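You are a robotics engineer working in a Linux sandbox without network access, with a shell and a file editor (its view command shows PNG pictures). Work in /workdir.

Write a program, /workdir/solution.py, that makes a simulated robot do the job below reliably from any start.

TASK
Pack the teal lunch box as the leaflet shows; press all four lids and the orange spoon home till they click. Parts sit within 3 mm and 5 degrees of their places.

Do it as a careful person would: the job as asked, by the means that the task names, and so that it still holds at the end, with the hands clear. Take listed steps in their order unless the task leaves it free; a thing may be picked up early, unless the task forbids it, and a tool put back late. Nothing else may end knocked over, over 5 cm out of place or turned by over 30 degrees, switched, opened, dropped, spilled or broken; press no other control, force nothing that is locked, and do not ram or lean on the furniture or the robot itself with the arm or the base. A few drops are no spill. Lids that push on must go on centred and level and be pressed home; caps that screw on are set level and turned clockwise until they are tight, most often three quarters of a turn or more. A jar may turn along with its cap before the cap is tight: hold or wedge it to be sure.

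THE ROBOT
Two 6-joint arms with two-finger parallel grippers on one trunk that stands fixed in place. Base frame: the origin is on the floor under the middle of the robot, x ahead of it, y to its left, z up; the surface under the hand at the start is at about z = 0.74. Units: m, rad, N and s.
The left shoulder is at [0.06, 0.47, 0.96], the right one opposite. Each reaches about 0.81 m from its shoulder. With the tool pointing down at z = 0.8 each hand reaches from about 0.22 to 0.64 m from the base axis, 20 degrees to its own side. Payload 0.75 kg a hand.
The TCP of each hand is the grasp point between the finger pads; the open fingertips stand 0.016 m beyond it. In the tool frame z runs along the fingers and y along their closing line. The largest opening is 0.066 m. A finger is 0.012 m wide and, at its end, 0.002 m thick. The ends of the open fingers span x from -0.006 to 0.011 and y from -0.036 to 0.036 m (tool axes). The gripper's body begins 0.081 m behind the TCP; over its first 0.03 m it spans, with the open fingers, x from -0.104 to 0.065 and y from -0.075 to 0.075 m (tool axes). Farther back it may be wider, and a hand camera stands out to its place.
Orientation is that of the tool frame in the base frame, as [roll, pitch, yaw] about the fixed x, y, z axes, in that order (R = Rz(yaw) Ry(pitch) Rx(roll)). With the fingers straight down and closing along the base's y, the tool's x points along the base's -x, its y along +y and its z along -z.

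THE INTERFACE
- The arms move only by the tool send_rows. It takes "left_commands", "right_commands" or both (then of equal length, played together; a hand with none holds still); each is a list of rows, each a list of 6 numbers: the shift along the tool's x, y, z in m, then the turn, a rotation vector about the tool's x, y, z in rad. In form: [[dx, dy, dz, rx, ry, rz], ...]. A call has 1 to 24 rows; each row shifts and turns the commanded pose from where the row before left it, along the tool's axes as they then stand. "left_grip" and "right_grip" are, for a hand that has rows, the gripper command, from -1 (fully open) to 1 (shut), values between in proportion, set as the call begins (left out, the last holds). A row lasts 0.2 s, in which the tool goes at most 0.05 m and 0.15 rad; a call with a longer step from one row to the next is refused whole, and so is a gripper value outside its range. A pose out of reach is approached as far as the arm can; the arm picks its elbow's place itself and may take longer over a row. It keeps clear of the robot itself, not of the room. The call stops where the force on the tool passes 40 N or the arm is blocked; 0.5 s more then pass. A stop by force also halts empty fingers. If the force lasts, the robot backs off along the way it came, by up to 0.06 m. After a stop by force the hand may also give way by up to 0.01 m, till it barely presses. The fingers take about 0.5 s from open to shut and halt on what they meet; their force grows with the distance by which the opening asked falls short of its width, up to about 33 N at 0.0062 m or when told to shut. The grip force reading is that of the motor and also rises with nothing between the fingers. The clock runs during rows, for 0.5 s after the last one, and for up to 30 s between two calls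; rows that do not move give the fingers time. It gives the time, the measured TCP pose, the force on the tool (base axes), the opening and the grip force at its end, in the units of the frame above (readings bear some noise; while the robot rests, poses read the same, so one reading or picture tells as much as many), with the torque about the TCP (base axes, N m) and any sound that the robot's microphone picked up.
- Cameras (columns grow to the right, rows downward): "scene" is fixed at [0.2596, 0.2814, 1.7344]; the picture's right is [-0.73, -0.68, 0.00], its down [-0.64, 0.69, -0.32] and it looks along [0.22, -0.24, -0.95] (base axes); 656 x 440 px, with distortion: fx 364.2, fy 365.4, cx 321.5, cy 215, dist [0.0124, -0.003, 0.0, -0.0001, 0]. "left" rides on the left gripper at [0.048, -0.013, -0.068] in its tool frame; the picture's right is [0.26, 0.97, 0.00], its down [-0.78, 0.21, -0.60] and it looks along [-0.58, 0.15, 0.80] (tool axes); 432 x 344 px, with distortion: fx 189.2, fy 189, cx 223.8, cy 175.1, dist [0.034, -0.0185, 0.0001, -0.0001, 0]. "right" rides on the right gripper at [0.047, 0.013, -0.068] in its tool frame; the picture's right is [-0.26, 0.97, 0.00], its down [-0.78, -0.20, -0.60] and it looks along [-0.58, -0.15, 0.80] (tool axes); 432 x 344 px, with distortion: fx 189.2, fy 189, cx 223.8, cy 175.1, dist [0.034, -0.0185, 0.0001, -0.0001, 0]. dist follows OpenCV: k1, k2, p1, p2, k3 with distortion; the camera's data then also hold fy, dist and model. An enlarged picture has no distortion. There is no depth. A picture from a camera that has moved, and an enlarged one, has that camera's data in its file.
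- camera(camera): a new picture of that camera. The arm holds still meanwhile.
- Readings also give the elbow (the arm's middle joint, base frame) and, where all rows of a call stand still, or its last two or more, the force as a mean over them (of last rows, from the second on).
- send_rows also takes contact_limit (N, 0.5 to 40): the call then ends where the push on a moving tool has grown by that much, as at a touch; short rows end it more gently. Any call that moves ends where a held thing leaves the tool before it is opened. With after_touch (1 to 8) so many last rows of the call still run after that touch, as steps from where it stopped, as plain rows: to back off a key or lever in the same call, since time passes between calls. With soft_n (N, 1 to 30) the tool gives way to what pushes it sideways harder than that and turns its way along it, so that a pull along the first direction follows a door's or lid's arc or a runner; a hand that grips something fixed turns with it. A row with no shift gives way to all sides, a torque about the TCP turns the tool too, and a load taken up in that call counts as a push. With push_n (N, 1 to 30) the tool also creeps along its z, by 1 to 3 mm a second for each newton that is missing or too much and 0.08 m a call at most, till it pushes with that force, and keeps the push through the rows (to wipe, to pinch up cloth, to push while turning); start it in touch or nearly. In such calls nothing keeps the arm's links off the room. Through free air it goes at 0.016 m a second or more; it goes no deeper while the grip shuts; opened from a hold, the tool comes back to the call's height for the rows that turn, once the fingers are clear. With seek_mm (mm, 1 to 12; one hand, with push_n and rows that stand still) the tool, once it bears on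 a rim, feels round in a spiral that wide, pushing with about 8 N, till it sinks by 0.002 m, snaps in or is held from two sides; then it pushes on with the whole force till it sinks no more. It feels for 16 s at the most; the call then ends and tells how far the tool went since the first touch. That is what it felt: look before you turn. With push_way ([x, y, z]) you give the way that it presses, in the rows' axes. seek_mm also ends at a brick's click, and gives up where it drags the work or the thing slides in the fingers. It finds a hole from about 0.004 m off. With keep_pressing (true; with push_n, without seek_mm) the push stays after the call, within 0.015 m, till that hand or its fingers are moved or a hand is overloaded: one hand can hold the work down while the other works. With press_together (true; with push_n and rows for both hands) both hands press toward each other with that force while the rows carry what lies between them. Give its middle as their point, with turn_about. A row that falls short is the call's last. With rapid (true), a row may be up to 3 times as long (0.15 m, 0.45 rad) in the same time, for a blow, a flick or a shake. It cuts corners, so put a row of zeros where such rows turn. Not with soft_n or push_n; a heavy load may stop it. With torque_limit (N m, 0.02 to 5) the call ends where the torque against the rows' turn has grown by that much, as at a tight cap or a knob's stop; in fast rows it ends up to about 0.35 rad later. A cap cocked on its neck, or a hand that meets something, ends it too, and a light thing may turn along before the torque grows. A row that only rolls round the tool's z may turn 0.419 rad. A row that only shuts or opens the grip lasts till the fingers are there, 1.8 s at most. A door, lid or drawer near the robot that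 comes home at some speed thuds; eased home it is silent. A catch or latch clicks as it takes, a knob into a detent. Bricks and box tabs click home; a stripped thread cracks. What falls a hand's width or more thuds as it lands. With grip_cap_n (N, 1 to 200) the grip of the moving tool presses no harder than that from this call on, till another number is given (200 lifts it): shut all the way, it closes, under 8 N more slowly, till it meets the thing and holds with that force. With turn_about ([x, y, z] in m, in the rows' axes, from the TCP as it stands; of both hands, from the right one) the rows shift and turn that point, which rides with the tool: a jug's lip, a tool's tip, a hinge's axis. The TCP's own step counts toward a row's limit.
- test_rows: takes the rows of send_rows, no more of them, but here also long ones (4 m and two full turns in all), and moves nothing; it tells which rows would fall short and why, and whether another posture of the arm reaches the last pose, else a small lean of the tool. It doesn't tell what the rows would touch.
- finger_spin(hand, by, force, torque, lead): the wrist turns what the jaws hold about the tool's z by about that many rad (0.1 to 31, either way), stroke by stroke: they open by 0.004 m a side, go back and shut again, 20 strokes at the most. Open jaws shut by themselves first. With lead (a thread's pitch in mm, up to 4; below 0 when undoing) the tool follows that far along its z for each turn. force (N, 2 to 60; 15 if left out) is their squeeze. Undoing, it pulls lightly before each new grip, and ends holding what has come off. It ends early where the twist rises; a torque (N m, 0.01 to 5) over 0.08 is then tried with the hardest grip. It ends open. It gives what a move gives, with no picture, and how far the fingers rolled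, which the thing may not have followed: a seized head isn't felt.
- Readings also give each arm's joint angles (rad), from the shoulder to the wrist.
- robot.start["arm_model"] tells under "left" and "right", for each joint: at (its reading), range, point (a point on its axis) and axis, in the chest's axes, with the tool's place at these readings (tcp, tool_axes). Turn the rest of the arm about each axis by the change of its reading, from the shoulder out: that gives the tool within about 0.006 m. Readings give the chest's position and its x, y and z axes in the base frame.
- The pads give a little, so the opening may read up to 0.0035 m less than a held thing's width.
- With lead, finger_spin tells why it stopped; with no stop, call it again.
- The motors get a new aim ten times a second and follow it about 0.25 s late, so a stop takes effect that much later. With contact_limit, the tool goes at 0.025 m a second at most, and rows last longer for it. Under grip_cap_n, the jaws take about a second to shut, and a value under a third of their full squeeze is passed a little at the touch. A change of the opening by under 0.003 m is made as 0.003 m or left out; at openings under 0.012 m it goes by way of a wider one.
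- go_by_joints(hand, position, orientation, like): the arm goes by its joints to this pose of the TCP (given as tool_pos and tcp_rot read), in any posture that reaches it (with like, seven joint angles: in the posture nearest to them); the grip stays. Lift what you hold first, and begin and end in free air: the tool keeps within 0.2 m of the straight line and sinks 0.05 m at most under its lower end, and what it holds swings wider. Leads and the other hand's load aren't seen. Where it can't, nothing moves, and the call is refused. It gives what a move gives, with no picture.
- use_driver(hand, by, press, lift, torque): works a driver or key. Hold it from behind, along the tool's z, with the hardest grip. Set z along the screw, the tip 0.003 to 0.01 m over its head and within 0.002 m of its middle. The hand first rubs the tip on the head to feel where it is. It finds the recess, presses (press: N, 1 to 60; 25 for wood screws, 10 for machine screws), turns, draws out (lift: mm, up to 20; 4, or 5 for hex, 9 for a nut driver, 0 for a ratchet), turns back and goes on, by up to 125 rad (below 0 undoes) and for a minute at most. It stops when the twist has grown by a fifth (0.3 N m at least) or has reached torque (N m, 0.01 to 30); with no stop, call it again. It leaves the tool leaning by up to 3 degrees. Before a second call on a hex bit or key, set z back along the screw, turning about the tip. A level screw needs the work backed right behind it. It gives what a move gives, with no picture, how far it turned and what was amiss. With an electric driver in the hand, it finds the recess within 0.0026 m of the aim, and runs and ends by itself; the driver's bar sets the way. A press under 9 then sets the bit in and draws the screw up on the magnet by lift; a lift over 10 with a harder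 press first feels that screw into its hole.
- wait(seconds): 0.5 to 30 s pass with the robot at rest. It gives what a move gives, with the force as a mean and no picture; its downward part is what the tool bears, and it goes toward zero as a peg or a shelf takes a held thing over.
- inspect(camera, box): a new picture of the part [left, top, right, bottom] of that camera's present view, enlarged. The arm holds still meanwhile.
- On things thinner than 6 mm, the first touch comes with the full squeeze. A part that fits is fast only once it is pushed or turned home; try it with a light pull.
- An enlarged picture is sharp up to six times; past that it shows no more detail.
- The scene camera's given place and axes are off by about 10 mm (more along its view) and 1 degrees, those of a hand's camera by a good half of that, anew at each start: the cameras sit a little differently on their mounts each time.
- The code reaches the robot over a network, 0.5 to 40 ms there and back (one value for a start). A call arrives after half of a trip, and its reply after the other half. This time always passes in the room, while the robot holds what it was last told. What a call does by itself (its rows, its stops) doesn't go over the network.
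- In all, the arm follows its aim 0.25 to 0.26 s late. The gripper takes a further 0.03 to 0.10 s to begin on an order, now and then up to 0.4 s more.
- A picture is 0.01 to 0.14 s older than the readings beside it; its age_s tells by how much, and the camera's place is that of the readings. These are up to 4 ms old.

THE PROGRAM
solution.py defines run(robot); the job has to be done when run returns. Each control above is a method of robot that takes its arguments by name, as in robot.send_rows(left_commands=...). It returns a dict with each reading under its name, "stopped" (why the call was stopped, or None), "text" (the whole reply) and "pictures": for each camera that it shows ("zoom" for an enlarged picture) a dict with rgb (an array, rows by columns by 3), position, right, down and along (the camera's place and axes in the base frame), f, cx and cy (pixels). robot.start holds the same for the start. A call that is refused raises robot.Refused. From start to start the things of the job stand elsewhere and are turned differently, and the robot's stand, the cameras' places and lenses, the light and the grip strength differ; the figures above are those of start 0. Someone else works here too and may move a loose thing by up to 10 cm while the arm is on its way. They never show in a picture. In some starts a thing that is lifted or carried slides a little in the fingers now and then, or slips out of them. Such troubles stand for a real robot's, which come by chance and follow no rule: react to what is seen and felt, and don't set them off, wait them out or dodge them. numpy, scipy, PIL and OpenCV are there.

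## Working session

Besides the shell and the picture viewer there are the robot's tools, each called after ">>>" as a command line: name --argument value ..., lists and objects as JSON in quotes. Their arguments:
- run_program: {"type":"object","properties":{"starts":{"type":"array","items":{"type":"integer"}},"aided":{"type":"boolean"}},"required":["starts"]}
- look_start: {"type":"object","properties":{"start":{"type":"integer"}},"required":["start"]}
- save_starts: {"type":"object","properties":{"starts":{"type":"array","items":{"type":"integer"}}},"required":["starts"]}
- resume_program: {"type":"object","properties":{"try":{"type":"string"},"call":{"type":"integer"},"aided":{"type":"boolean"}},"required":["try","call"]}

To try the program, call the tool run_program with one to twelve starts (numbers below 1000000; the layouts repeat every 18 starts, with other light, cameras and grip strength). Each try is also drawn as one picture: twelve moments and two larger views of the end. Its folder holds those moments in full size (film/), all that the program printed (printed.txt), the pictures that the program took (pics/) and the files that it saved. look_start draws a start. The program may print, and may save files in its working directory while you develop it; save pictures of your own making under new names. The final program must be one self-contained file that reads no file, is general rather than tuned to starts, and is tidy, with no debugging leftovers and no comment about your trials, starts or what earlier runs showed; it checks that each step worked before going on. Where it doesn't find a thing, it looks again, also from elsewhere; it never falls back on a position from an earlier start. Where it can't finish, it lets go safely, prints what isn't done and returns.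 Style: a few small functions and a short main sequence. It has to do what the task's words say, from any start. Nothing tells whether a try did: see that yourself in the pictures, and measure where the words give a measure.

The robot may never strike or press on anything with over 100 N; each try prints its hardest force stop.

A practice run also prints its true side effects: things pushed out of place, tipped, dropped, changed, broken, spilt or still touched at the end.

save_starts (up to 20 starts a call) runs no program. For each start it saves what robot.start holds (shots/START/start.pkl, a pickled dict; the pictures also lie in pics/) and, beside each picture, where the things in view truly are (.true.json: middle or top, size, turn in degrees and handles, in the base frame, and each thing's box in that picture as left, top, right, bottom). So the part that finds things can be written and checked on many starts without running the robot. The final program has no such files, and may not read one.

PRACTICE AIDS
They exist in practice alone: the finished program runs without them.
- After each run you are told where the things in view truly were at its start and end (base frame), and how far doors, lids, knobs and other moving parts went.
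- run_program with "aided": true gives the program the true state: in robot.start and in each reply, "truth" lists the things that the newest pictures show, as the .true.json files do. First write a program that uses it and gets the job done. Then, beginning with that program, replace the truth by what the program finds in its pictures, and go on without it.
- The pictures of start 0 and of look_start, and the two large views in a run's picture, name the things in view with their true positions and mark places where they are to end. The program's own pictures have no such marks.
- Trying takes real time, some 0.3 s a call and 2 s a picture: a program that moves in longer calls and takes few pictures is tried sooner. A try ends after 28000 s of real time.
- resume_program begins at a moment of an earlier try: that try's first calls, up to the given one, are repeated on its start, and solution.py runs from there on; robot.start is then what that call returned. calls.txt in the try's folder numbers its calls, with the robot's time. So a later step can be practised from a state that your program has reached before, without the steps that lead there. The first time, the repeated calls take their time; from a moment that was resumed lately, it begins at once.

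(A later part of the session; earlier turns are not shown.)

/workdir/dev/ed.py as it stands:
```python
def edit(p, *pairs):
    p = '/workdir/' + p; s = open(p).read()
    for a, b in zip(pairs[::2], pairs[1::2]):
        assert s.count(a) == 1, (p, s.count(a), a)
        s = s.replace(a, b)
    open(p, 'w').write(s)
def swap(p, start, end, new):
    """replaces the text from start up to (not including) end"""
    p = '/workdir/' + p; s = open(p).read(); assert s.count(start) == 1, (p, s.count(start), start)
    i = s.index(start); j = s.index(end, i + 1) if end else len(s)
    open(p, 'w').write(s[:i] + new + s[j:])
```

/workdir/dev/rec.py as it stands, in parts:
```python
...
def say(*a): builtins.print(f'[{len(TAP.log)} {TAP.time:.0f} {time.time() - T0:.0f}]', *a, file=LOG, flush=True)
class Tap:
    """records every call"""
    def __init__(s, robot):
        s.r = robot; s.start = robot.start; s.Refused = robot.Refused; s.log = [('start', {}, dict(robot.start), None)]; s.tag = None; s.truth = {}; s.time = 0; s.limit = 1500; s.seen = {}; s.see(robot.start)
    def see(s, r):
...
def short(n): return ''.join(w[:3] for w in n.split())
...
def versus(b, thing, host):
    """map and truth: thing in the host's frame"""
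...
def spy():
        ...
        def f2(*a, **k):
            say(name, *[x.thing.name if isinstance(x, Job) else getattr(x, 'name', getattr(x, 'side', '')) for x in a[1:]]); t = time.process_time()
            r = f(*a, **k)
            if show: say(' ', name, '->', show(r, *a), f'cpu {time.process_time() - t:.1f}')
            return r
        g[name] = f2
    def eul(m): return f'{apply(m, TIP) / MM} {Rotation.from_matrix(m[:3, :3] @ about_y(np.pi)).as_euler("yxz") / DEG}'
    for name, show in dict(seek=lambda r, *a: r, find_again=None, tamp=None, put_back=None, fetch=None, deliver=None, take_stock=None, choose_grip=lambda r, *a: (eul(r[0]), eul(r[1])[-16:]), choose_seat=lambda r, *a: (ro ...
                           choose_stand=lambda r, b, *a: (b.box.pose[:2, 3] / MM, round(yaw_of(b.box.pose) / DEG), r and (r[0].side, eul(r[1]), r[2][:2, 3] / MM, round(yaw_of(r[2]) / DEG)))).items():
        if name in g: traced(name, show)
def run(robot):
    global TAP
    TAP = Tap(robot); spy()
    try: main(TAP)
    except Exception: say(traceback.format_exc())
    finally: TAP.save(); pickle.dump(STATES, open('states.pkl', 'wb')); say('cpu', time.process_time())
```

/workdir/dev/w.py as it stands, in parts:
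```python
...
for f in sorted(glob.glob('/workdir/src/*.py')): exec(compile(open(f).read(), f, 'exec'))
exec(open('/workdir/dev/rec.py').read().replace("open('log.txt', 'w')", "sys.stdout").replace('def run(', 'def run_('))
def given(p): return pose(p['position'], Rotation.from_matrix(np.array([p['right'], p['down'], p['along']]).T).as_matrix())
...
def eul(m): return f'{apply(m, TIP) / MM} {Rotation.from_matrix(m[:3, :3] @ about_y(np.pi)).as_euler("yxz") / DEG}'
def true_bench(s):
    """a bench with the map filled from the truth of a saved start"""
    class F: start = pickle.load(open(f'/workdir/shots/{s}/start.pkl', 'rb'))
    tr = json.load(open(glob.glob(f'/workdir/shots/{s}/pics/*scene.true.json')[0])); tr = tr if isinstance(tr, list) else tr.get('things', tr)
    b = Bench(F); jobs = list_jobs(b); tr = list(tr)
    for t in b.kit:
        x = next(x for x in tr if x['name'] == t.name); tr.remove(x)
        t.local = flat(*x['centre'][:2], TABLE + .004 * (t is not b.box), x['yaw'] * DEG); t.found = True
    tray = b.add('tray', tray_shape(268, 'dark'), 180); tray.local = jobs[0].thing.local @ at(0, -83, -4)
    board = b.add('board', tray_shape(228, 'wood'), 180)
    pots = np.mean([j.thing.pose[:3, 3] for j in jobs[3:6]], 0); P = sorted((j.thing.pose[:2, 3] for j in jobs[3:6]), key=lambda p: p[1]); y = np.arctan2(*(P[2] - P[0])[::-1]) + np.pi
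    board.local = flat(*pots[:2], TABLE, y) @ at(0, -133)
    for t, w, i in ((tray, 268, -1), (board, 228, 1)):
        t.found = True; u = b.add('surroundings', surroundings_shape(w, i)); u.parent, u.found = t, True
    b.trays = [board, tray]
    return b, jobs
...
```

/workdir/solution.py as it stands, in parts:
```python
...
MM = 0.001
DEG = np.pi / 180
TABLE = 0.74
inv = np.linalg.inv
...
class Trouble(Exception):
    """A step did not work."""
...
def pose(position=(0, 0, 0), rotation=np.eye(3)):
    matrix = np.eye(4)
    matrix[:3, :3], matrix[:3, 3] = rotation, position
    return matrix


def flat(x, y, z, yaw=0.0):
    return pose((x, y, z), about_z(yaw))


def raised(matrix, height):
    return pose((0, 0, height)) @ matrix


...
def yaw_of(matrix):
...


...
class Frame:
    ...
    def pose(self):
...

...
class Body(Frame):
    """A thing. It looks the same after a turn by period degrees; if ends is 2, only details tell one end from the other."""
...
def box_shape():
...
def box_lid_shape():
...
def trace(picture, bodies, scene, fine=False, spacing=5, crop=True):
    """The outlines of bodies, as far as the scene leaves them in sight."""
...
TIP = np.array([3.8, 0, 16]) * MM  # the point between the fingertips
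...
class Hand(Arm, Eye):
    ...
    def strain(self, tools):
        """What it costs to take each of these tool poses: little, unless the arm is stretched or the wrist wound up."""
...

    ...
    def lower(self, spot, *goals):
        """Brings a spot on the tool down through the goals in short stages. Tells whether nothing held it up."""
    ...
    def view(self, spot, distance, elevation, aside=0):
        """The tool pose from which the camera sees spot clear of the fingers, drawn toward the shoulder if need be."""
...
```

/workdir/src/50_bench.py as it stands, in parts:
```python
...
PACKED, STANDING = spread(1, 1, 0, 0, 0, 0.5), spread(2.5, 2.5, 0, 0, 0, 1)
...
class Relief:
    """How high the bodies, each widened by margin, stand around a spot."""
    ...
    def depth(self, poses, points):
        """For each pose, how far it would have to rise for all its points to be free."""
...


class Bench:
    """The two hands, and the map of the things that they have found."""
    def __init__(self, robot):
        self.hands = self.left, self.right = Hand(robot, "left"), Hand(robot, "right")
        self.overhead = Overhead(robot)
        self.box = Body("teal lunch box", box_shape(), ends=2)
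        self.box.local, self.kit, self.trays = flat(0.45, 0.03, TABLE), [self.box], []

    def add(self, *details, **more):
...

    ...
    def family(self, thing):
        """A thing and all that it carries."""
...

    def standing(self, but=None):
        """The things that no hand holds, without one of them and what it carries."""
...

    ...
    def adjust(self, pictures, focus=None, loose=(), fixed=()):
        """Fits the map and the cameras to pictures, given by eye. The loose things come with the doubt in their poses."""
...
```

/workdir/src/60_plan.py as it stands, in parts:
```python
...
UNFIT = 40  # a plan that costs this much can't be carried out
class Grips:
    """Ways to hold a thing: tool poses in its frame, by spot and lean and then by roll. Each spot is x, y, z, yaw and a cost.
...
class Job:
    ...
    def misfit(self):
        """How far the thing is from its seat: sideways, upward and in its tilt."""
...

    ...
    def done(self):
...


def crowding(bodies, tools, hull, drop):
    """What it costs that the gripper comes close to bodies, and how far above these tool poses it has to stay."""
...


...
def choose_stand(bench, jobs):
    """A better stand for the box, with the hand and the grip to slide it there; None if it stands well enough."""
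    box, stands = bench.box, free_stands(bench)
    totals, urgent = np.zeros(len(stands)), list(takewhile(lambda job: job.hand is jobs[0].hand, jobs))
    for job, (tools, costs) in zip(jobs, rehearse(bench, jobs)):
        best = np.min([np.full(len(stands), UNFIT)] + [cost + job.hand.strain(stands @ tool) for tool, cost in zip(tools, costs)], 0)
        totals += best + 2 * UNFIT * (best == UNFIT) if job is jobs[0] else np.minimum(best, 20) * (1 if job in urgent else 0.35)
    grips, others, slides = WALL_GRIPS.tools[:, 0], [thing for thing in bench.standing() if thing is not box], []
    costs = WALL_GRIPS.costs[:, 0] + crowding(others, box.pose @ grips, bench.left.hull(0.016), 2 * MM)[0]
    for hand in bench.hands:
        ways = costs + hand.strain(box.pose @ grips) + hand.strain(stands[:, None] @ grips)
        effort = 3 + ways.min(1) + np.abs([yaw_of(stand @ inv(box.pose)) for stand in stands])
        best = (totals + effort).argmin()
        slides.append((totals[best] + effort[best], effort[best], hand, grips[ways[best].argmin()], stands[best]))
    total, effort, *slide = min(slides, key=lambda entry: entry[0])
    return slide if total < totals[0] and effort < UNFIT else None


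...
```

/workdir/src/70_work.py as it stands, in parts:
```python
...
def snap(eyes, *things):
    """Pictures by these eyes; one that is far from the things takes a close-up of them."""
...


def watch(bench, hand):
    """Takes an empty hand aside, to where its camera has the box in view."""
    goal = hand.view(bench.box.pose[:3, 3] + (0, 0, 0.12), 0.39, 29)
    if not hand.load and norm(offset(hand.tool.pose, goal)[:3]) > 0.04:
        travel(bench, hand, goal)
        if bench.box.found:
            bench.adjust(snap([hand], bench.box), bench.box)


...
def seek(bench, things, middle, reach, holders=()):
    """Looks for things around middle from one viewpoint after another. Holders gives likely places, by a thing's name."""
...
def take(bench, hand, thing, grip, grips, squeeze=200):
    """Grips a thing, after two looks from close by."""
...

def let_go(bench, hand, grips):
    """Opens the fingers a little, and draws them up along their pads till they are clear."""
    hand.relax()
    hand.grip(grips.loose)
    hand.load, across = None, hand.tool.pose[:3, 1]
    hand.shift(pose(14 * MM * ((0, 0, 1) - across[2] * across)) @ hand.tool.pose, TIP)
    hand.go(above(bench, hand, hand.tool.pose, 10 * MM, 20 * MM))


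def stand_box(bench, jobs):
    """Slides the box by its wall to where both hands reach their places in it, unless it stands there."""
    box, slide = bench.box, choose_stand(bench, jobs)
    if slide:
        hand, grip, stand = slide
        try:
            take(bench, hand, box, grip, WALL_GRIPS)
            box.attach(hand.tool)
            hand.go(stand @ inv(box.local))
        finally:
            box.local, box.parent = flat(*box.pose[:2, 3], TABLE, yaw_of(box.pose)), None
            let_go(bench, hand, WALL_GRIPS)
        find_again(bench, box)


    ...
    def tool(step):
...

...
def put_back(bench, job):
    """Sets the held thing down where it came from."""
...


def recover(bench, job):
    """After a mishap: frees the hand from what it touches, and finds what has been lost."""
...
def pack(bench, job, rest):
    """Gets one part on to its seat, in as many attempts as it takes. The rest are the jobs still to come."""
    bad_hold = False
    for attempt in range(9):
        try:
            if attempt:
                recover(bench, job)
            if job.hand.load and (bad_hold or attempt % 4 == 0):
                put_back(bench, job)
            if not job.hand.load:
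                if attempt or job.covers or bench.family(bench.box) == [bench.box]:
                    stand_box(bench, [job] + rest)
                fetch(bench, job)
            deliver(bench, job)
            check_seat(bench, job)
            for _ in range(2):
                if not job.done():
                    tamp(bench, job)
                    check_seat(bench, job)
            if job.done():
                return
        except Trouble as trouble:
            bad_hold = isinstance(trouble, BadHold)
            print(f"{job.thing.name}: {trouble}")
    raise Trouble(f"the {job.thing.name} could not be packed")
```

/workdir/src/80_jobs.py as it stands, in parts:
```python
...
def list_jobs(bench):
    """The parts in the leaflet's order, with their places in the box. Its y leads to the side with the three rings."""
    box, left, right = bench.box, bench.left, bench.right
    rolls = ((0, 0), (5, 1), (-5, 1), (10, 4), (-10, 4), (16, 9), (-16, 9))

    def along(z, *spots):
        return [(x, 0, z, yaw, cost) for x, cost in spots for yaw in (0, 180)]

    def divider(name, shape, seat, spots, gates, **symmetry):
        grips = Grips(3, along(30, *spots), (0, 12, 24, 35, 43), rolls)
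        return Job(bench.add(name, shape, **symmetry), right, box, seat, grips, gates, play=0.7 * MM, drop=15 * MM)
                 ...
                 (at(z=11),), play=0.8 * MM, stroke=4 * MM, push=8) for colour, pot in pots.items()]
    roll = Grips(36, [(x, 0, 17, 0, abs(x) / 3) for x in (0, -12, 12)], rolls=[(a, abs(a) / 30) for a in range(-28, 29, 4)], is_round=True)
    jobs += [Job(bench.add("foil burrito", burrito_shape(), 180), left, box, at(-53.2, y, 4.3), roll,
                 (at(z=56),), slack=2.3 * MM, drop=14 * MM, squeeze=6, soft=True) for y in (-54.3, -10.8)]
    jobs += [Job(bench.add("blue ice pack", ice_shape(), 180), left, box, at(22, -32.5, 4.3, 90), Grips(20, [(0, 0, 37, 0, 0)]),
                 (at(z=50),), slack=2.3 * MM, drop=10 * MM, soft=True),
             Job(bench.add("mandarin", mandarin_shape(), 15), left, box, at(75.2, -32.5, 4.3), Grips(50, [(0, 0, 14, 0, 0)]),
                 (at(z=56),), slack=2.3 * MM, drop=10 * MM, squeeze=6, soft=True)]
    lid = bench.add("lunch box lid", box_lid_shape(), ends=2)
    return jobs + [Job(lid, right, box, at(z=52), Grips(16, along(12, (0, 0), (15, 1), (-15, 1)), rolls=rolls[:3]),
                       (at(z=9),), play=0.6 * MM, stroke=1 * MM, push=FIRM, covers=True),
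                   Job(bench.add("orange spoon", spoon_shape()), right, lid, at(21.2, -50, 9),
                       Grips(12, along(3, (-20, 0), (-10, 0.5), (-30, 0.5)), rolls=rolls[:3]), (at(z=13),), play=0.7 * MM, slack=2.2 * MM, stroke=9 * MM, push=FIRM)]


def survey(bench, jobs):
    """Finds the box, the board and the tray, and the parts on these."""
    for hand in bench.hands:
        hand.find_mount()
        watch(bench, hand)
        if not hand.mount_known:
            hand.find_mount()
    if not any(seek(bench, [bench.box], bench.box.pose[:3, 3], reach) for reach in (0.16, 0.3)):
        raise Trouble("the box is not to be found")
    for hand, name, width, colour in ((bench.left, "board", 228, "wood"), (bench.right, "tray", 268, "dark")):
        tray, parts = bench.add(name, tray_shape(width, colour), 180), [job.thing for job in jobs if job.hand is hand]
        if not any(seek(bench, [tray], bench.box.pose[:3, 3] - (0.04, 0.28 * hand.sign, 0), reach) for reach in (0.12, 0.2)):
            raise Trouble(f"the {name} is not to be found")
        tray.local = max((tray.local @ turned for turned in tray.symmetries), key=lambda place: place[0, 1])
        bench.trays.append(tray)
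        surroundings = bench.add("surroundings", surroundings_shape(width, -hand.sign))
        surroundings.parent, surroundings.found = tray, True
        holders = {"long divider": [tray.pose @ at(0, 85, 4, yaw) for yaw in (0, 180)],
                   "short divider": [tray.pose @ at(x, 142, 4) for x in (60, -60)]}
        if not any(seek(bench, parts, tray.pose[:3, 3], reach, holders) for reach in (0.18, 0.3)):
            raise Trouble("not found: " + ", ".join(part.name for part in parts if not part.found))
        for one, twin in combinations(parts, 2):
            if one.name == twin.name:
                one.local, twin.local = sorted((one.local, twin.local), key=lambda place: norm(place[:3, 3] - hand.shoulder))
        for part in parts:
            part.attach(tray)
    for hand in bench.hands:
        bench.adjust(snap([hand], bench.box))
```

```bash
cd /workdir; ./p <<'EOF'
from ed import *
edit('src/50_bench.py','''        self.box = Body("teal lunch box", box_shape(), ends=2)
        self.box.local, self.kit, self.trays = flat(0.45, 0.03, TABLE), [self.box], []
''','''        self.kit, self.trays = [], []
        self.box, self.lid = self.add("teal lunch box", box_shape(), ends=2), self.add("lunch box lid", box_lid_shape(), ends=2)
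''')
swap('src/60_plan.py','''    grips, others, slides = WALL_GRIPS''',None,'''    grips, slides = HANDLE_GRIPS if bench.lid.parent is box else WALL_GRIPS, []
    tools, others = grips.tools[:, 0], [thing for thing in bench.standing() if thing is not box]
    costs = grips.costs[:, 0] + crowding(others, box.pose @ tools, bench.left.hull(grips.wide), 2 * MM)[0]
    for hand in bench.hands:
        ways = costs + hand.strain(box.pose @ tools) + hand.strain(stands[:, None] @ tools)
        effort = 2.5 + 0.5 * len(bench.family(box)) + ways.min(1) + np.abs([yaw_of(stand @ inv(box.pose)) for stand in stands])
        best = (totals + effort + 9 * UNFIT * (effort >= UNFIT)).argmin()
        if effort[best] < UNFIT:
            slides.append((totals[best] + effort[best], (hand, tools[ways[best].argmin()], grips, stands[best])))
    return min([(totals[0], None)] + slides, key=lambda entry: entry[0])[1]


WALL_GRIPS = Grips(3, [(x, y, 48, yaw, 0) for x in (-75, -35, 35, 75) for y in (-77.5, 77.5) for yaw in (0, 180)]
                   + [(x, y, 48, yaw, 0) for x in (-112.5, 112.5) for y in (-40, 48) for yaw in (90, 270)])
HANDLE_GRIPS = Grips(16, [(0, 0, 64, yaw, 0) for yaw in (0, 180)])
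''')
edit('src/70_work.py','''        hand, grip, stand = slide
        try:
            take(bench, hand, box, grip, WALL_GRIPS)''','''        hand, grip, grips, stand = slide
        try:
            take(bench, hand, box, grip, grips)''','''let_go(bench, hand, WALL_GRIPS)''','''let_go(bench, hand, grips)''',
'''                if attempt or job.covers or bench.family(bench.box) == [bench.box]:
                    stand_box(bench, [job] + rest)
''','''                stand_box(bench, [job] + rest)
''',
'''    raise Trouble(f"the {job.thing.name} could not be packed")
''','''    if not (job.soft and job.thing.parent is job.host and job.misfit()[0] < 8 * MM):
        raise Trouble(f"the {job.thing.name} could not be packed")


def review(bench, packed, rest):
    """Looks over all that is in the box, and packs again what has left its seat."""
    for hand in bench.hands:
        watch(bench, hand)
    bench.adjust(snap([bench.overhead, *bench.hands], bench.box), bench.box, {job.thing: STANDING for job in packed if job.soft})
    for job in packed:
        if job.soft and job.misfit()[0] > 2.8 * MM:
            pack(bench, job, rest)
''')
edit('src/80_jobs.py','''    lid = bench.add("lunch box lid", box_lid_shape(), ends=2)
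''','','''    box, left, right = bench.box, bench.left, bench.right''','''    box, lid, left, right = bench.box, bench.lid, bench.left, bench.right''',
'''    if not any(seek(bench, [bench.box], bench.box.pose[:3, 3], reach)''','''    if not any(seek(bench, [bench.box], WORKPLACE, reach)''')
edit('src/70_work.py','''    goal = hand.view(bench.box.pose[:3, 3] + (0, 0, 0.12), 0.39, 29)''','''    goal = hand.view((bench.box.pose[:3, 3] if bench.box.local.trace() != 4 else WORKPLACE) + (0, 0, 0.12), 0.39, 29)''')
EOF
./p <<'EOF'
from ed import *
edit('src/70_work.py','''hand.view((bench.box.pose[:3, 3] if bench.box.local.trace() != 4 else WORKPLACE) + (0, 0, 0.12)''','''hand.view(bench.box.pose[:3, 3] + (0, 0, 0.12)''')
edit('src/80_jobs.py','[bench.box], WORKPLACE, reach','[bench.box], bench.box.pose[:3, 3], reach')
edit('src/50_bench.py','''box_lid_shape(), ends=2)
''','''box_lid_shape(), ends=2)
        self.box.local = flat(0.45, 0.03, TABLE)  # where the search for it begins
''')
edit('dev/rec.py','r and (r[0].side, eul(r[1]), r[2][:2, 3] / MM, round(yaw_of(r[2]) / DEG))','r and (r[0].side, eul(r[1]), r[3][:2, 3] / MM, round(yaw_of(r[3]) / DEG))',
'''def run(robot):
    global TAP
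    TAP = Tap(robot); spy()
    try: main(TAP)
''','''real_run = globals().get('run')
def main(R):
    g = globals(); pk = g['pack']; rv = g['review']
    def pk2(b, job, rest): R.tag = job.thing.name; return pk(b, job, rest)
    def rv2(b, packed, rest):
        R.tag = 'review'; rv(b, packed, rest); say('REVIEW', *[f'{short(j.thing.name)} {j.misfit()[0] / MM:.1f} {versus(b, j.thing, b.box)};' for j in packed if j.soft])
    g['pack'], g['review'] = pk2, rv2
    real_run(R)
def run(robot):
    global TAP
    TAP = Tap(robot); spy()
    try: main(TAP)
''', 's.limit = 1500','s.limit = 1700')
open('src/90_main.py','w').write('''

# ---------------------------------------------------------------- the whole job

def give_up(bench, jobs):
    """Sets down what is still held: where it came from if that can be done, or else gently where the hand is."""
    for job in jobs:
        if job.hand.load is job.thing:
            try:
                recover(bench, job)
                if job.hand.load:
                    put_back(bench, job)
            except Trouble:
                hand, hull = job.hand, job.hand.hull()
                clearance = -Relief(bench.standing(), hand.tool.pose[:3, 3], 0).depth(hand.tool.pose, hull)
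                hand.lower(TIP, raised(hand.tool.pose, -clearance))
                let_go(bench, hand, job.grips)


def run(robot):
    bench = Bench(robot)
    jobs = list_jobs(bench)
    try:
        survey(bench, jobs)
        for number, job in enumerate(jobs):
            if job.covers:
                review(bench, jobs[:number], jobs[number:])
            pack(bench, job, jobs[number + 1:])
    except Trouble as trouble:
        print(f"Giving up: {trouble}.")
        give_up(bench, jobs)
    for hand in bench.hands:
        watch(bench, hand)
    undone = [job.thing.name for job in jobs if not job.done()]
    print("Not done: " + ", ".join(undone) if undone else "The lunch box is packed and closed.")
''')
edit('dev/w.py','''    for t in b.kit:
        x = next''','''    for t in b.kit[:]:
        x = next''')
EOF
echo > dev/none.py; ./mk dev/none.py; python3 dev/t6.py 4 11; grep -n "def run\|def main" solution.py
```

```text
1678:def run(robot):
1803:def main(R):
1810:def run(robot):Traceback (most recent call last):
  File "/workdir/dev/t6.py", line 11, in <module>
    if r: b.box.local=r[2]; out.append(f'BOX {(b.box.pose[:2,3]/MM).round()} {yaw_of(b.box.pose)/DEG:.0f}')
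                                               ~~~~~~~~~~^^^^^^
TypeError: 'Grips' object is not subscriptable
```

```bash
cd /workdir; wc -l src/*; cat src/10_basics.py src/20_shapes.py src/30_vision.py
```

```text
  119 src/10_basics.py
  184 src/20_shapes.py
  279 src/30_vision.py
  336 src/40_arm.py
  180 src/50_bench.py
  165 src/60_plan.py
  328 src/70_work.py
   67 src/80_jobs.py
   35 src/90_main.py
 1693 total
"""Packs the teal lunch box as its leaflet shows.

The hand cameras fit the outlines of known shapes to their pictures. This keeps one map of all things and tells where
each hand truly is in it. One hand fetches a part and puts it in while the other one watches.
"""
from collections import namedtuple
from dataclasses import astuple, dataclass, replace
from itertools import combinations, product, takewhile

import cv2
import numpy as np
from scipy.spatial import ConvexHull
from scipy.spatial.transform import Rotation

MM = 0.001
DEG = np.pi / 180
TABLE = 0.74
inv = np.linalg.inv
norm = np.linalg.norm


class Trouble(Exception):
    """A step did not work."""


class BadHold(Trouble):
    """A thing has to be set down and taken anew."""


# ---------------------------------------------------------------- poses

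def turn(vector):
    return cv2.Rodrigues(np.array(vector, float))[0]


def about_x(angle):
    return turn((angle, 0, 0))


def about_y(angle):
    return turn((0, angle, 0))


def about_z(angle):
    return turn((0, 0, angle))


def pose(position=(0, 0, 0), rotation=np.eye(3)):
    matrix = np.eye(4)
    matrix[:3, :3], matrix[:3, 3] = rotation, position
    return matrix


def flat(x, y, z, yaw=0.0):
    return pose((x, y, z), about_z(yaw))


def raised(matrix, height):
    return pose((0, 0, height)) @ matrix


def at(x=0, y=0, z=0, yaw=0, tilt=0):
    """A pose given in mm and degrees."""
    return pose(np.array([x, y, z]) * MM, about_z(yaw * DEG) @ about_y(tilt * DEG))


def yaw_of(matrix):
    return np.arctan2(matrix[1, 0] - matrix[0, 1], matrix[0, 0] + matrix[1, 1])


def wrap(angle, period=2 * np.pi):
    return (angle + period / 2) % period - period / 2


def apply(matrix, points):
    return np.asarray(points) @ matrix[:3, :3].T + matrix[:3, 3]


def apply_each(matrices, points):
    return points @ matrices[..., :3, :3].swapaxes(-1, -2) + matrices[..., None, :3, 3]


def offset(a, b):
    """Shift and turn, in the outer axes, that lead from pose a to pose b."""
    return np.concatenate([b[:3, 3] - a[:3, 3], Rotation.from_matrix(b[:3, :3] @ a[:3, :3].T).as_rotvec()])


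def moved(a, step):
    return pose(a[:3, 3] + step[:3], turn(step[3:]) @ a[:3, :3])


def spread(*values):
    """Three lengths in mm and three angles in degrees, in m and rad."""
    return np.array(values, float) * np.repeat([MM, DEG], 3)


def grid(reaches, steps):
    """Points about the origin, so far along each axis and so far apart."""
    axes = [np.arange(-(reach // step), reach // step + 1) * step for reach, step in np.broadcast(reaches, steps)]
    return np.stack(np.meshgrid(*axes), -1).reshape(-1, len(axes))


class Frame:
    """A pose, in the room or in a parent frame."""

    found = True

    def __init__(self, local, parent=None):
        self.local, self.parent = local, parent

    @property
    def pose(self):
        return self.local if self.parent is None else self.parent.pose @ self.local

    def chain(self):
        return [self] + (self.parent.chain() if self.parent else [])

    def attach(self, parent):
        self.local, self.parent = (inv(parent.pose) @ self.pose if parent else self.pose), parent


# ---------------------------------------------------------------- shapes, in mm from the middle of a thing's foot

class Piece:
    """A convex solid. If it has a colour, its outline is looked for, from the height floor up.

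    Within its halo, the edges of other things can't be told from its own.
    """

    def __init__(self, points, colour=None, solid=True, floor=-np.inf, halo=0):
        self.points, self.colour, self.floor, self.halo = np.vstack(points) * MM, colour, floor * MM, halo * MM
        self.middle = (self.points.min(0) + self.points.max(0)) / 2
        self.radius = norm(self.points - self.middle, axis=1).max()
        self.planes = np.unique(ConvexHull(self.points).equations.round(7), axis=0) if solid else None

    def edges(self, spacing):
        """Points along the solid's edges, and across its faces."""
        pairs = {tuple(sorted(pair)) for face in ConvexHull(self.points).simplices for pair in combinations(face, 2)}
        return np.vstack([np.linspace(a, b, int(norm(b - a) / spacing) + 2) for a, b in self.points[list(pairs)]])

    def cut(self, depths):
        """Its part in front of a plane, given how far its points lie before that."""
        front, back = depths > 0, depths <= 0
        share = (depths[front, None] / (depths[front, None] - depths[back]))[..., None]
        crossings = self.points[front, None] * (1 - share) + self.points[back] * share
        return np.vstack([self.points[front], crossings.reshape(-1, 3)])

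    def corners(self, pixels):
        return cv2.convexHull(pixels.astype(np.float32), returnPoints=False)[:, 0]

    def hides(self, eye, points, foreign):
        rays = points - eye
        hidden = norm(np.cross(rays, self.middle - eye), axis=1) < (self.radius + self.halo) * norm(rays, axis=1)
        normals = self.planes[:, :3]
        slope = rays[hidden] @ normals.T + 1e-12
        crossing = -(normals @ eye + self.planes[:, 3] + 0.3 * MM - self.halo * foreign[hidden, None]) / slope
        hidden[hidden] = np.where(slope < 0, crossing, 0).max(1) < np.where(slope > 0, crossing, 1).min(1).clip(max=1)
        return hidden


class Line(Piece):
    """A closed edge, with its colour on the left as seen from above."""

    def __init__(self, points, colour):
        super().__init__(points, colour, solid=False)

    def cut(self, depths):
        ahead, deeper = np.roll(self.points, -1, 0), np.roll(depths, -1)
        crossings = self.points + (ahead - self.points) * (depths / (depths - deeper + 1e-12))[:, None]
        return np.stack([self.points, crossings], 1)[np.c_[depths > 0, depths * deeper < 0]]

    def corners(self, pixels):
        return np.arange(len(pixels))[::-1]


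class Space(Piece):
    """Room to be kept out of, which hides nothing."""

    def hides(self, eye, points, foreign):
        return np.zeros(len(points), bool)


class Body(Frame):
    """A thing. It looks the same after a turn by period degrees; if ends is 2, only details tell one end from the other."""

    def __init__(self, name, pieces, period=360, ends=1):
        super().__init__(np.eye(4))
        self.name, self.pieces, self.period, self.ends, self.found = name, pieces, period * DEG, ends, False
        self.symmetries = np.array([at(yaw=yaw) for yaw in range(0, 360, period)])
        self.points = np.vstack([piece.points for piece in pieces])
        self.radius = norm(self.points[:, :2], axis=1).max()
        self.middle = np.array([0, 0, self.points[:, 2].max() / 2])


def circle(radius, z, x=0, y=0):
    angles = np.arange(48) * np.pi / 24
    return np.c_[x + radius * np.cos(angles), y + radius * np.sin(angles), np.full(48, z)]


def rounded(length, width, radius, z):
    angles = (np.arange(4)[:, None] + np.linspace(0, 1, 4)).ravel() * np.pi / 2
    centres = np.repeat([(1, 1), (-1, 1), (-1, -1), (1, -1)], 4, axis=0) * (length / 2 - radius, width / 2 - radius)
    return np.c_[centres + radius * np.c_[np.cos(angles), np.sin(angles)], np.full(16, z)]


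def slab(length, width, radius, *levels):
    """A rounded block; each level is a height and how far the sides stand in there."""
    return [rounded(length - 2 * inset, width - 2 * inset, max(radius - inset, 0.1), z) for z, inset in levels]


def lathe(*levels):
    return [circle(radius, z) for z, radius in levels]


def block(xs, ys, zs):
    return list(product(xs, ys, zs))


def box_shape():
    pieces = [Piece(slab(228, 158, 5.6, (1, 0), (57.8, 0.2)), "teal", solid=False, floor=15),
              Line(rounded(227.6, 157.6, 5.4, 57.8), "bright"), Line(rounded(222.4, 152.4, 2.8, 57.8)[::-1], "bright"),
              Line(rounded(222.4, 152.4, 2.8, 57.8)[::-1], "lit"), Line(rounded(227.6, 157.6, 5.4, 0.5), "any"), Piece(block((-111, 111), (-76, 76), (0, 4)))]
    for side in (1, -1):
        pieces += [Piece(block([111 * side], (-77, 77), (0, 57.8)) + block([113.8 * side], (-74, 74), (0, 57.8))),
                   Piece(block((-112, 112), [76 * side], (0, 57.8)) + block((-109, 109), [78.8 * side], (0, 57.8))),
                   Piece(block((107 * side, 111 * side), (8, 17), (4, 50))),
                   Piece(block((17.5 + 16 * side, 26.5 + 16 * side), (-76, -72), (4, 50)))]
    return pieces + [Line(circle(r, z, x, 45), "any") for x in (-70, 0, 70) for r, z in ((23.25, 4.3), (25.06, 8.1))]


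def divider_shape(length, ribs=()):
    half = length / 2
    top = [(-half, -1.5, 46), (half, -1.5, 46), (half, 1.5, 46), (-half, 1.5, 46)]
    return ([Piece(block((-half, half), (-1.5, 1.5), (0, 46)), "cream"), Line(top, "bright")]
            + [Piece(block((x - 1, x + 1), (-5.5, -1), (0, 39)), "any") for x in ribs])


def box_lid_shape():
    clips = [block((30 * end, 38 * end), (-50 + 6.3 * side, -50 + 9.3 * side), (9, 17.6)) for end in (1, -1) for side in (1, -1)]
    return [Piece(slab(232, 162, 7.7, (6, 0.5), (6.5, 0), (8.5, 0), (9, 0.5)), "teal", halo=2.5),
            Line(rounded(231.4, 161.4, 7.4, 8.7), "bright"), Line(rounded(231.6, 161.6, 7.5, 6.2), "bright"),
            Piece(slab(222, 152, 4, (0, 2), (2, 0), (6, 0))), Line(rounded(220, 150, 4, 1), "any"),
            Piece(slab(89.7, 16.1, 2.5, (9, 0), (25, 0), (26.4, 0.6), (27, 2)), "cream"),
            Piece(block((-50.4, -47), (-59, -41), (9, 16.3)), "cream")] + [Piece(clip, "cream") for clip in clips]


def spoon_shape():
    bowl = np.vstack(lathe((0, 4), (1.5, 8.2), (4, 11.7), (7.5, 14.9), (9.3, 16))) * (1.36, 1, 1) + (45.3, 0, 0)
    return [Piece(block((-66.6, 25), (-5.9, 5.9), (0.2, 9.8)), "orange"), Piece(bowl, "orange")]


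def pot_shape(colour):
    return [Piece(lathe((0, 21.2), (1.2, 22.4), (39.3, 25), (40, 24.4)), colour)]


def pot_lid_shape(colour):
    return [Piece(lathe((0, 28.5), (10, 28.5), (11, 27.5)), colour)]


def burrito_shape():
    """Only the upper part of the foil looks silver; the rest mirrors what is around it."""
    def roll(height, *levels):
        half = np.vstack(lathe(*levels))[:, [2, 0, 1]] + (0, 0, height)
        return [half, half * (-1, 1, 1)]
    return [Space(roll(18, (39.5, 18.6), (49.7, 15.1), (53.3, 4)), "any"), Piece(roll(21, (43, 15), (48, 13), (50, 9)), "foil")]


def ice_shape():
    return [Piece(slab(72, 20, 3, (0, 3), (0.9, 0.9), (3, 0), (42, 0), (44.1, 0.9), (45, 3)), "blue")]


def mandarin_shape():
    return [Piece(lathe(*zip((0, 2, 6, 12, 18, 25, 31, 35, 37), (12, 18, 22.6, 24.85, 25, 24.2, 21.5, 16, 10))), "orange")]


def tray_shape(width, colour):
    return [Piece(slab(width, 344, 14, (1, 0), (9, 0)), colour, solid=False), Piece(slab(width, 344, 14, (0, 0), (4, 0)))]


def surroundings_shape(width, inward):
    """Around a tray whose y leads away from the robot: the table's edge, the leaflet behind it, and others' things beside it."""
    along = (-inward * (width / 2 + 200), inward * (width / 2 + 300))
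    blocks = [block(along, (-400, -182), (0, 3)), block((along[0], -inward * (width / 2 + 40)), (-172, 210), (0, 60))]
    return [Space(corners) for corners in blocks + [block(along, (207 + 20 * k, 400), (0, 60 + 60 * k)) for k in range(4)]]


def finger_section(side, behind):
    """The corners of a finger so far behind its tip, in the tool's axes and with the fingers shut."""
    return block((-1.04 - 0.34 * behind, 8.6 + 0.206 * behind),
                 (side * (0.1 + 0.088 * behind), side * (1.6 + 0.43 * behind)), [16 - behind])


def finger_shape(side):
    return [Piece(finger_section(side, 0) + finger_section(side, 34), "dark"),
            Piece(block((-15, 18), (side * 1, side * 19), [-16]) + block((-33, 30), (side * 2, side * 28), (-34, -66)))]


def forearm_shape():
    return [Piece(block((-45, 45), (-45, 45), (-40, 340)))]


def palm_shape():
    return [Piece(block((-104, 65), (-75, 75), (-130, -81))), Piece(block((-45, 45), (-45, 45), (-260, -130)))]


# ---------------------------------------------------------------- fitting shapes to pictures

HUES = {  # each colour's range, as a stretch in the plane of warmth and greenness
    "green": (0.2 + 0.55j, 0.95 + 0.68j), "red": (0.85 - 0.28j, 2.1 - 0.4j), "yellow": (1.35 + 0.45j, 2.6 + 0.95j),
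    "orange": (1.35 + 0.14j, 2.6 + 0.3j), "wood": (0.6 + 0.08j, 1.1 + 0.15j), "foil": (0.02j, 0.3 + 0.05j),
}
FOIL_GRAIN = 2 * MM  # how ragged the edge of crumpled foil looks
DETAILS = "any", "lit"  # the colours of faint edges, which are looked for only once the rest fits
CHANCE = np.random.default_rng(0)

Outline = namedtuple("Outline", "body piece points normals grain")


def likeness(rgb, colour):
    """A measure that is higher by one or more on a thing of this colour than beside it."""
    red, green, blue = np.moveaxis(np.log(rgb + 8), -1, 0)
    if colour in ("bright", "lit"):
        return 8 * green
    if colour == "dark":
        return -3 * np.maximum(red, np.maximum(green, blue))
    if colour == "teal":
        return 4.5 * np.minimum(green - red, 0.6)
    if colour == "blue":
        return 5 * np.minimum(blue - green, 0.4)
    if colour == "cream":
        return 2.5 * red + 5 * np.minimum(red - blue, 0.45)
    start, end = HUES[colour]
    hue = red - blue + 1j * (green - (red + blue) / 2) - start
    return -2 * np.log(np.abs(hue - (hue / (end - start)).real.clip(0, 1) * (end - start)) + 0.15)


class Picture:
    """An undistorted picture and the frame of the camera that took it."""

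    def __init__(self, data, camera):
        self.rgb = cv2.GaussianBlur(data["rgb"].astype(np.float32), (0, 0), 0.7)
        self.f, self.centre, self.camera = data["f"], np.array([data["cx"], data["cy"]]), camera
        self.size = np.array(self.rgb.shape[1::-1])
        self.maps = {}

    def project(self, points):
        local = apply(inv(self.camera.pose), points)
        depth = np.maximum(local[..., 2], 5 * MM)
        return local[..., :2] / depth[..., None] * self.f + self.centre, depth

    def contains(self, pixels):
        return ((pixels > 3) & (pixels < self.size - 4)).all(-1)

    def likeness(self, colour, x, y):
        if colour not in self.maps:
            self.maps[colour] = likeness(self.rgb, colour).astype(np.float32).ravel()
        column, row = (np.clip(value + 0.5, 0, size - 1).astype(np.int32) for value, size in zip((x, y), self.size))
        return self.maps[colour].take(row * self.size[0] + column)


def outline(picture, body, piece, spacing):
    """Points along a piece's outline, in the body's frame, with their outward normals in the picture."""
    place = body.pose
    points = piece.cut(apply(inv(picture.camera.pose) @ place, piece.points)[:, 2] - 25 * MM)
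    if len(points) < 3:
        return Outline(body, piece, points[:0], points[:0, :2], 1)
    pixels, depth = picture.project(apply(place, points))
    first = piece.corners(pixels)
    second = np.roll(first, -1)
    steps = pixels[second] - pixels[first]
    lengths = norm(steps, axis=1).clip(1e-9, 3000)
    lengths *= np.sqrt(50 / lengths).clip(0.5, 1)  # a long edge tells little more than a short one
    ends = np.cumsum(lengths)
    along = np.arange(spacing / 2, ends[-1], spacing)
    side = np.searchsorted(ends, along)
    a, b, share = first[side], second[side], 1 - (ends[side] - along) / lengths[side]
    share = (share * depth[a] / (share * depth[a] + (1 - share) * depth[b]))[:, None]
    normals = steps[side][:, ::-1] * (1, -1) / norm(steps[side], axis=1)[:, None]
    grain = max(1, FOIL_GRAIN * picture.f / depth.mean()) if piece.colour == "foil" else 1
    samples = (1 - share) * points[a] + share * points[b]
    keep = samples[:, 2] > piece.floor
    if piece.colour in ("bright", "lit"):  # a top is brighter than its wall where that is in sight, and elsewhere may be lit
        rays, ways = samples - apply(inv(place), picture.camera.pose[:3, 3]), points[b] - points[a]
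        keep = (np.cross(ways, rays)[:, 2] < -0.1 * norm(ways, axis=1) * norm(rays, axis=1)) == (piece.colour == "bright")
    return Outline(body, piece, samples[keep], normals[keep], grain)


def trace(picture, bodies, scene, fine=False, spacing=5, crop=True):
    """The outlines of bodies, as far as the scene leaves them in sight."""
    lines = [outline(picture, body, piece, spacing) for body in bodies for piece in body.pieces
             if piece.colour and (fine or piece.colour not in DETAILS)]
    world = np.vstack([np.zeros((0, 3))] + [apply(line.body.pose, line.points) for line in lines])
    seen = picture.contains(picture.project(world)[0]) | (not crop)
    owners = np.array([id(line.body) for line in lines for _ in line.points])
    for body in scene:
        back = inv(body.pose)
        eye, local = apply(back, picture.camera.pose[:3, 3]), apply(back, world)
        for piece in body.pieces:
            if piece.planes is not None:
                seen[seen] = ~piece.hides(eye, local[seen], owners[seen] != id(body))
    keeps = np.split(seen, np.cumsum([len(line.points) for line in lines]))
    return [line._replace(points=line.points[keep], normals=line.normals[keep]) for line, keep in zip(lines, keeps) if keep.any()]


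def contrast(picture, lines, shifts, margin, count):
    """For each shift of the lines, the share of about count of their points that lie within margin of a fitting edge."""
    back = inv(picture.camera.pose)
    every = max(1, sum(len(line.points) for line in lines) // count)
    total, used, first = np.zeros(len(shifts)), 0, 0
    for line in lines:
        points, normals = line.points[first::every], line.normals[first::every].astype(np.float32)
        first = (first - len(line.points)) % every
        local = apply(back @ line.body.pose, points).astype(np.float32)
        x, y, z = (a[:, None] + b for a, b in zip((shifts @ back[:3, :3].T).astype(np.float32).T, local.T))
        scale = np.float32(picture.f) / np.maximum(z, 0.02)
        x, y = x * scale + np.float32(picture.centre[0]), y * scale + np.float32(picture.centre[1])
        dx, dy = normals.T * np.float32(margin * line.grain)
        inside, outside = (picture.likeness(line.piece.colour, x + k * dx, y + k * dy) for k in (-1, 1))
        total, used = total + np.clip(inside - outside, -0.3, 1).sum(1), used + len(points)
    return total / max(used, 1)


def best_shifts(sights, shifts, margin, usual=np.inf):
    """The shifts that lay lines best on pictures, with their scores, best first. A sight is a picture, lines and a sign."""
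    def score(width, count):
        sizes = [np.sqrt(sum(len(line.points) for line in lines)) for _, lines, _ in sights]
        return sum(size * contrast(picture, lines, sign * shifts, width, count + 2 * len(lines))
                   for size, (picture, lines, sign) in zip(sizes, sights)) / max(sum(sizes), 1) - 0.03 * (norm(shifts, axis=1) / usual) ** 2
    shifts = shifts[np.argsort(-score(margin, 12))[:60 + len(shifts) // 30]]
    scores = (score(margin, 130) + 0.3 * score(margin / 2, 130)) / 1.3
    order = np.argsort(-scores)
    return shifts[order], scores[order]


def find_edges(picture, line, reach):
    """For each point of a line, how many pixels outside it the three likeliest edges lie, and how clear they are (0 to 1)."""
    pixels, normals = picture.project(apply(line.body.pose, line.points))[0], line.normals * line.grain
    steps = np.arange(-reach - 3.5, reach + 3.6, 0.5)
    ray = pixels[:, None] + steps[:, None] * normals[:, None]
    profile = sum(cv2.remap(picture.rgb, (ray + aside * normals[:, None, ::-1] * (1, -1)).astype(np.float32), None,
                            cv2.INTER_LINEAR, borderMode=cv2.BORDER_REPLICATE) for aside in (-1.5, 0, 1.5)) / 3
    slope = norm(profile[:, 8:-4] - profile[:, 4:-8], axis=2) / (profile[:, 6:-6].max(2) + 40)
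    fall = np.ones_like(slope)
    if line.piece.colour != "any":
        like = likeness(profile, line.piece.colour)
        fall = np.clip(like[:, 2:-10] - like[:, 10:-2], 0, 1)
        if line.piece.colour == "foil":
            slope = np.maximum(like[:, 4:-8] - like[:, 8:-4], 0) / 6
    low, top, high, fall = slope[:, :-2], slope[:, 1:-1], slope[:, 2:], fall[:, 1:-1]
    clarity = np.minimum(top / 0.1, 1) * np.clip(2 * fall - 0.3, 0, 1)
    clarity *= (top >= low) & (top > high) & (clarity > 0.3)
    shifts = steps[7:-7] + 0.25 * np.clip((high - low) / np.maximum(2 * top - low - high, 1e-6), -1, 1)
    best = np.argsort(-clarity * np.sqrt(top) * np.exp(-0.5 * (steps[7:-7] / reach) ** 2))[:, :3]
    return np.take_along_axis(shifts, best, 1), np.take_along_axis(clarity, best, 1)


def sensitivity(picture, line):
    """By how many pixels a line's points move outward as they shift and turn about the origin."""
    world, normals = apply(line.body.pose, line.points), line.normals / line.grain
    pixels, depth = picture.project(world)
    slope = np.c_[normals * picture.f, -((pixels - picture.centre) * normals).sum(1)] / depth[:, None]
    slope = slope @ picture.camera.pose[:3, :3].T
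    return np.c_[slope, np.cross(world, slope)]


def lever(frame):
    """The shift and turn about the origin that a small step of a frame amounts to."""
    axes = frame.parent.pose[:3, :3] if frame.parent else np.eye(3)
    return np.block([[axes, np.cross(frame.pose[:3, 3], axes, axis=0)], [np.zeros((3, 3)), axes]])


@dataclass
class Match:
    """How an outline agrees with pictures: the hits among the count of its main points, and the same with its details."""
    hits: int = 0
    count: int = 0
    all_hits: int = 0
    all_count: int = 0

    def __add__(self, other):
        return Match(*np.add(astuple(self), astuple(other)))

    @property
    def share(self):
        return max(self.hits / (self.count + 4), 0.9 * self.all_hits / (self.all_count + 4))

    @property
    def merit(self):
        return 1.5 * self.all_hits - 0.5 * self.all_count


def total(matches, bodies):
    return sum((matches[body] for body in bodies if body in matches), Match())


class Guess:
    """Frames that may be moved, each with how far off its present pose may be. Steps count in these spreads."""

    def __init__(self, spreads):
        self.frames, self.spreads = list(spreads), np.array(list(spreads.values()))
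        self.poses = self.present()

    def offsets(self):
        steps = [offset(first, frame.local) for first, frame in zip(self.poses, self.frames)]
        return (steps / np.maximum(self.spreads, 1e-9) * (self.spreads > 0)).ravel()

    def slopes(self, sights):
        """By how many pixels the points of lines in pictures move outward with each step."""
        levers = [lever(frame) * spreads for frame, spreads in zip(self.frames, self.spreads)]
        return np.vstack([sensitivity(picture, line) @ np.hstack([
            ((frame in line.body.chain()) - (frame in picture.camera.chain())) * matrix
            for frame, matrix in zip(self.frames, levers)]) for picture, line in sights])

    def move(self, steps):
        for frame, step in zip(self.frames, steps.reshape(-1, 6) * self.spreads):
            frame.local = moved(frame.local, step)

    def present(self):
        return [frame.local for frame in self.frames]

    def restore(self, poses):
        for frame, local in zip(self.frames, poses):
            frame.local = local

    def undo(self):
        self.restore(self.poses)


def surprise(offsets):
    """How many points on edges it takes to make such offsets believable. Large ones do happen, as when a thing slips."""
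    return 8 * np.log1p(offsets ** 2 / 4).sum(-1)


def settle(slopes, edges, clarity, offsets, trials, scales):
    """Draws each trial step toward the edges that are near it. Gives the best one, and its stiffness."""
    for scale in scales:
        misses = edges - (trials @ slopes.T)[..., None]
        weights = clarity / (1 + (misses / scale) ** 2) ** 2 / max(1, scale) ** 2
        weights *= weights == weights.max(-1, keepdims=True)
        springs = 1.5 / (1 + (offsets + trials) ** 2 / 4)
        stiffness = (slopes.T * weights.sum(-1)[:, None]) @ slopes + springs[:, None] * np.eye(len(offsets))
        pull = (weights * misses).sum(-1) @ slopes - springs * (offsets + trials)
        trials = trials + np.linalg.solve(stiffness, pull[..., None])[..., 0]
    gains = (clarity / (1 + (edges - (trials @ slopes.T)[..., None]) ** 2)).max(-1).sum(-1)
    best = (gains - surprise(offsets + trials)).argmax()
    return trials[best], stiffness[best]


def search(slopes, edges, clarity, offsets, scales, leaps):
    """The step that lays most points on edges. In a leap, points that lie on none are tried on those around them."""
    step, stiffness = settle(slopes, edges, clarity, offsets, np.zeros((1, len(offsets))), scales)
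    for _ in range(leaps):
        misses = edges - (slopes @ step)[:, None]
        ways = np.linalg.solve(stiffness, slopes.T).T
        play = (ways * slopes).sum(1, keepdims=True) + 0.001
        odds = np.cumsum(clarity * np.sqrt(play.clip(max=4)) * ((np.abs(misses) < 1.3) * clarity == 0).all(1, keepdims=True))
        rows, which = np.unravel_index(np.searchsorted(odds, odds[-1] * CHANCE.random(24)), edges.shape)
        ways = ways[rows] / play[rows] * misses[rows, which, None]
        step, stiffness = settle(slopes, edges, clarity, offsets, step + np.vstack([0 * step, ways]), (3, 2, 1.4, 1))
    return step


def fit(pictures, bodies, scene, guess, rounds=((6, 0), (4, 0), (2, 0), (2, 0))):
    """Moves the frames of a guess till the bodies fit the pictures, and tells how well each body then matches.

    Each round has a reach in pixels and a number of leaps.
    """
    matches = {body: Match() for body in bodies}
    for reach, leaps in rounds:
        sights = [(picture, line) for picture in pictures for line in trace(picture, bodies, scene, fine=reach <= 10)]
        if not sights:
            return matches
        edges, clarity = map(np.vstack, zip(*(find_edges(*sight, reach) for sight in sights)))
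        slopes, offsets = guess.slopes(sights), guess.offsets()
        step, used = -offsets, slopes.any(0)
        step[used] = search(slopes[:, used], edges, clarity, offsets[used], min(reach, 8) * np.array([0.6, 0.4, 0.3]), leaps)
        guess.move(step)
    hits = ((np.abs(edges - (slopes @ step)[:, None]) < 1.3) & (clarity > 0)).any(1)
    for (_, line), good in zip(sights, np.split(hits, np.cumsum([len(line.points) for _, line in sights]))):
        main = line.piece.colour not in DETAILS
        matches[line.body] += Match(main * good.sum(), main * len(good), good.sum(), len(good))
    return matches
```

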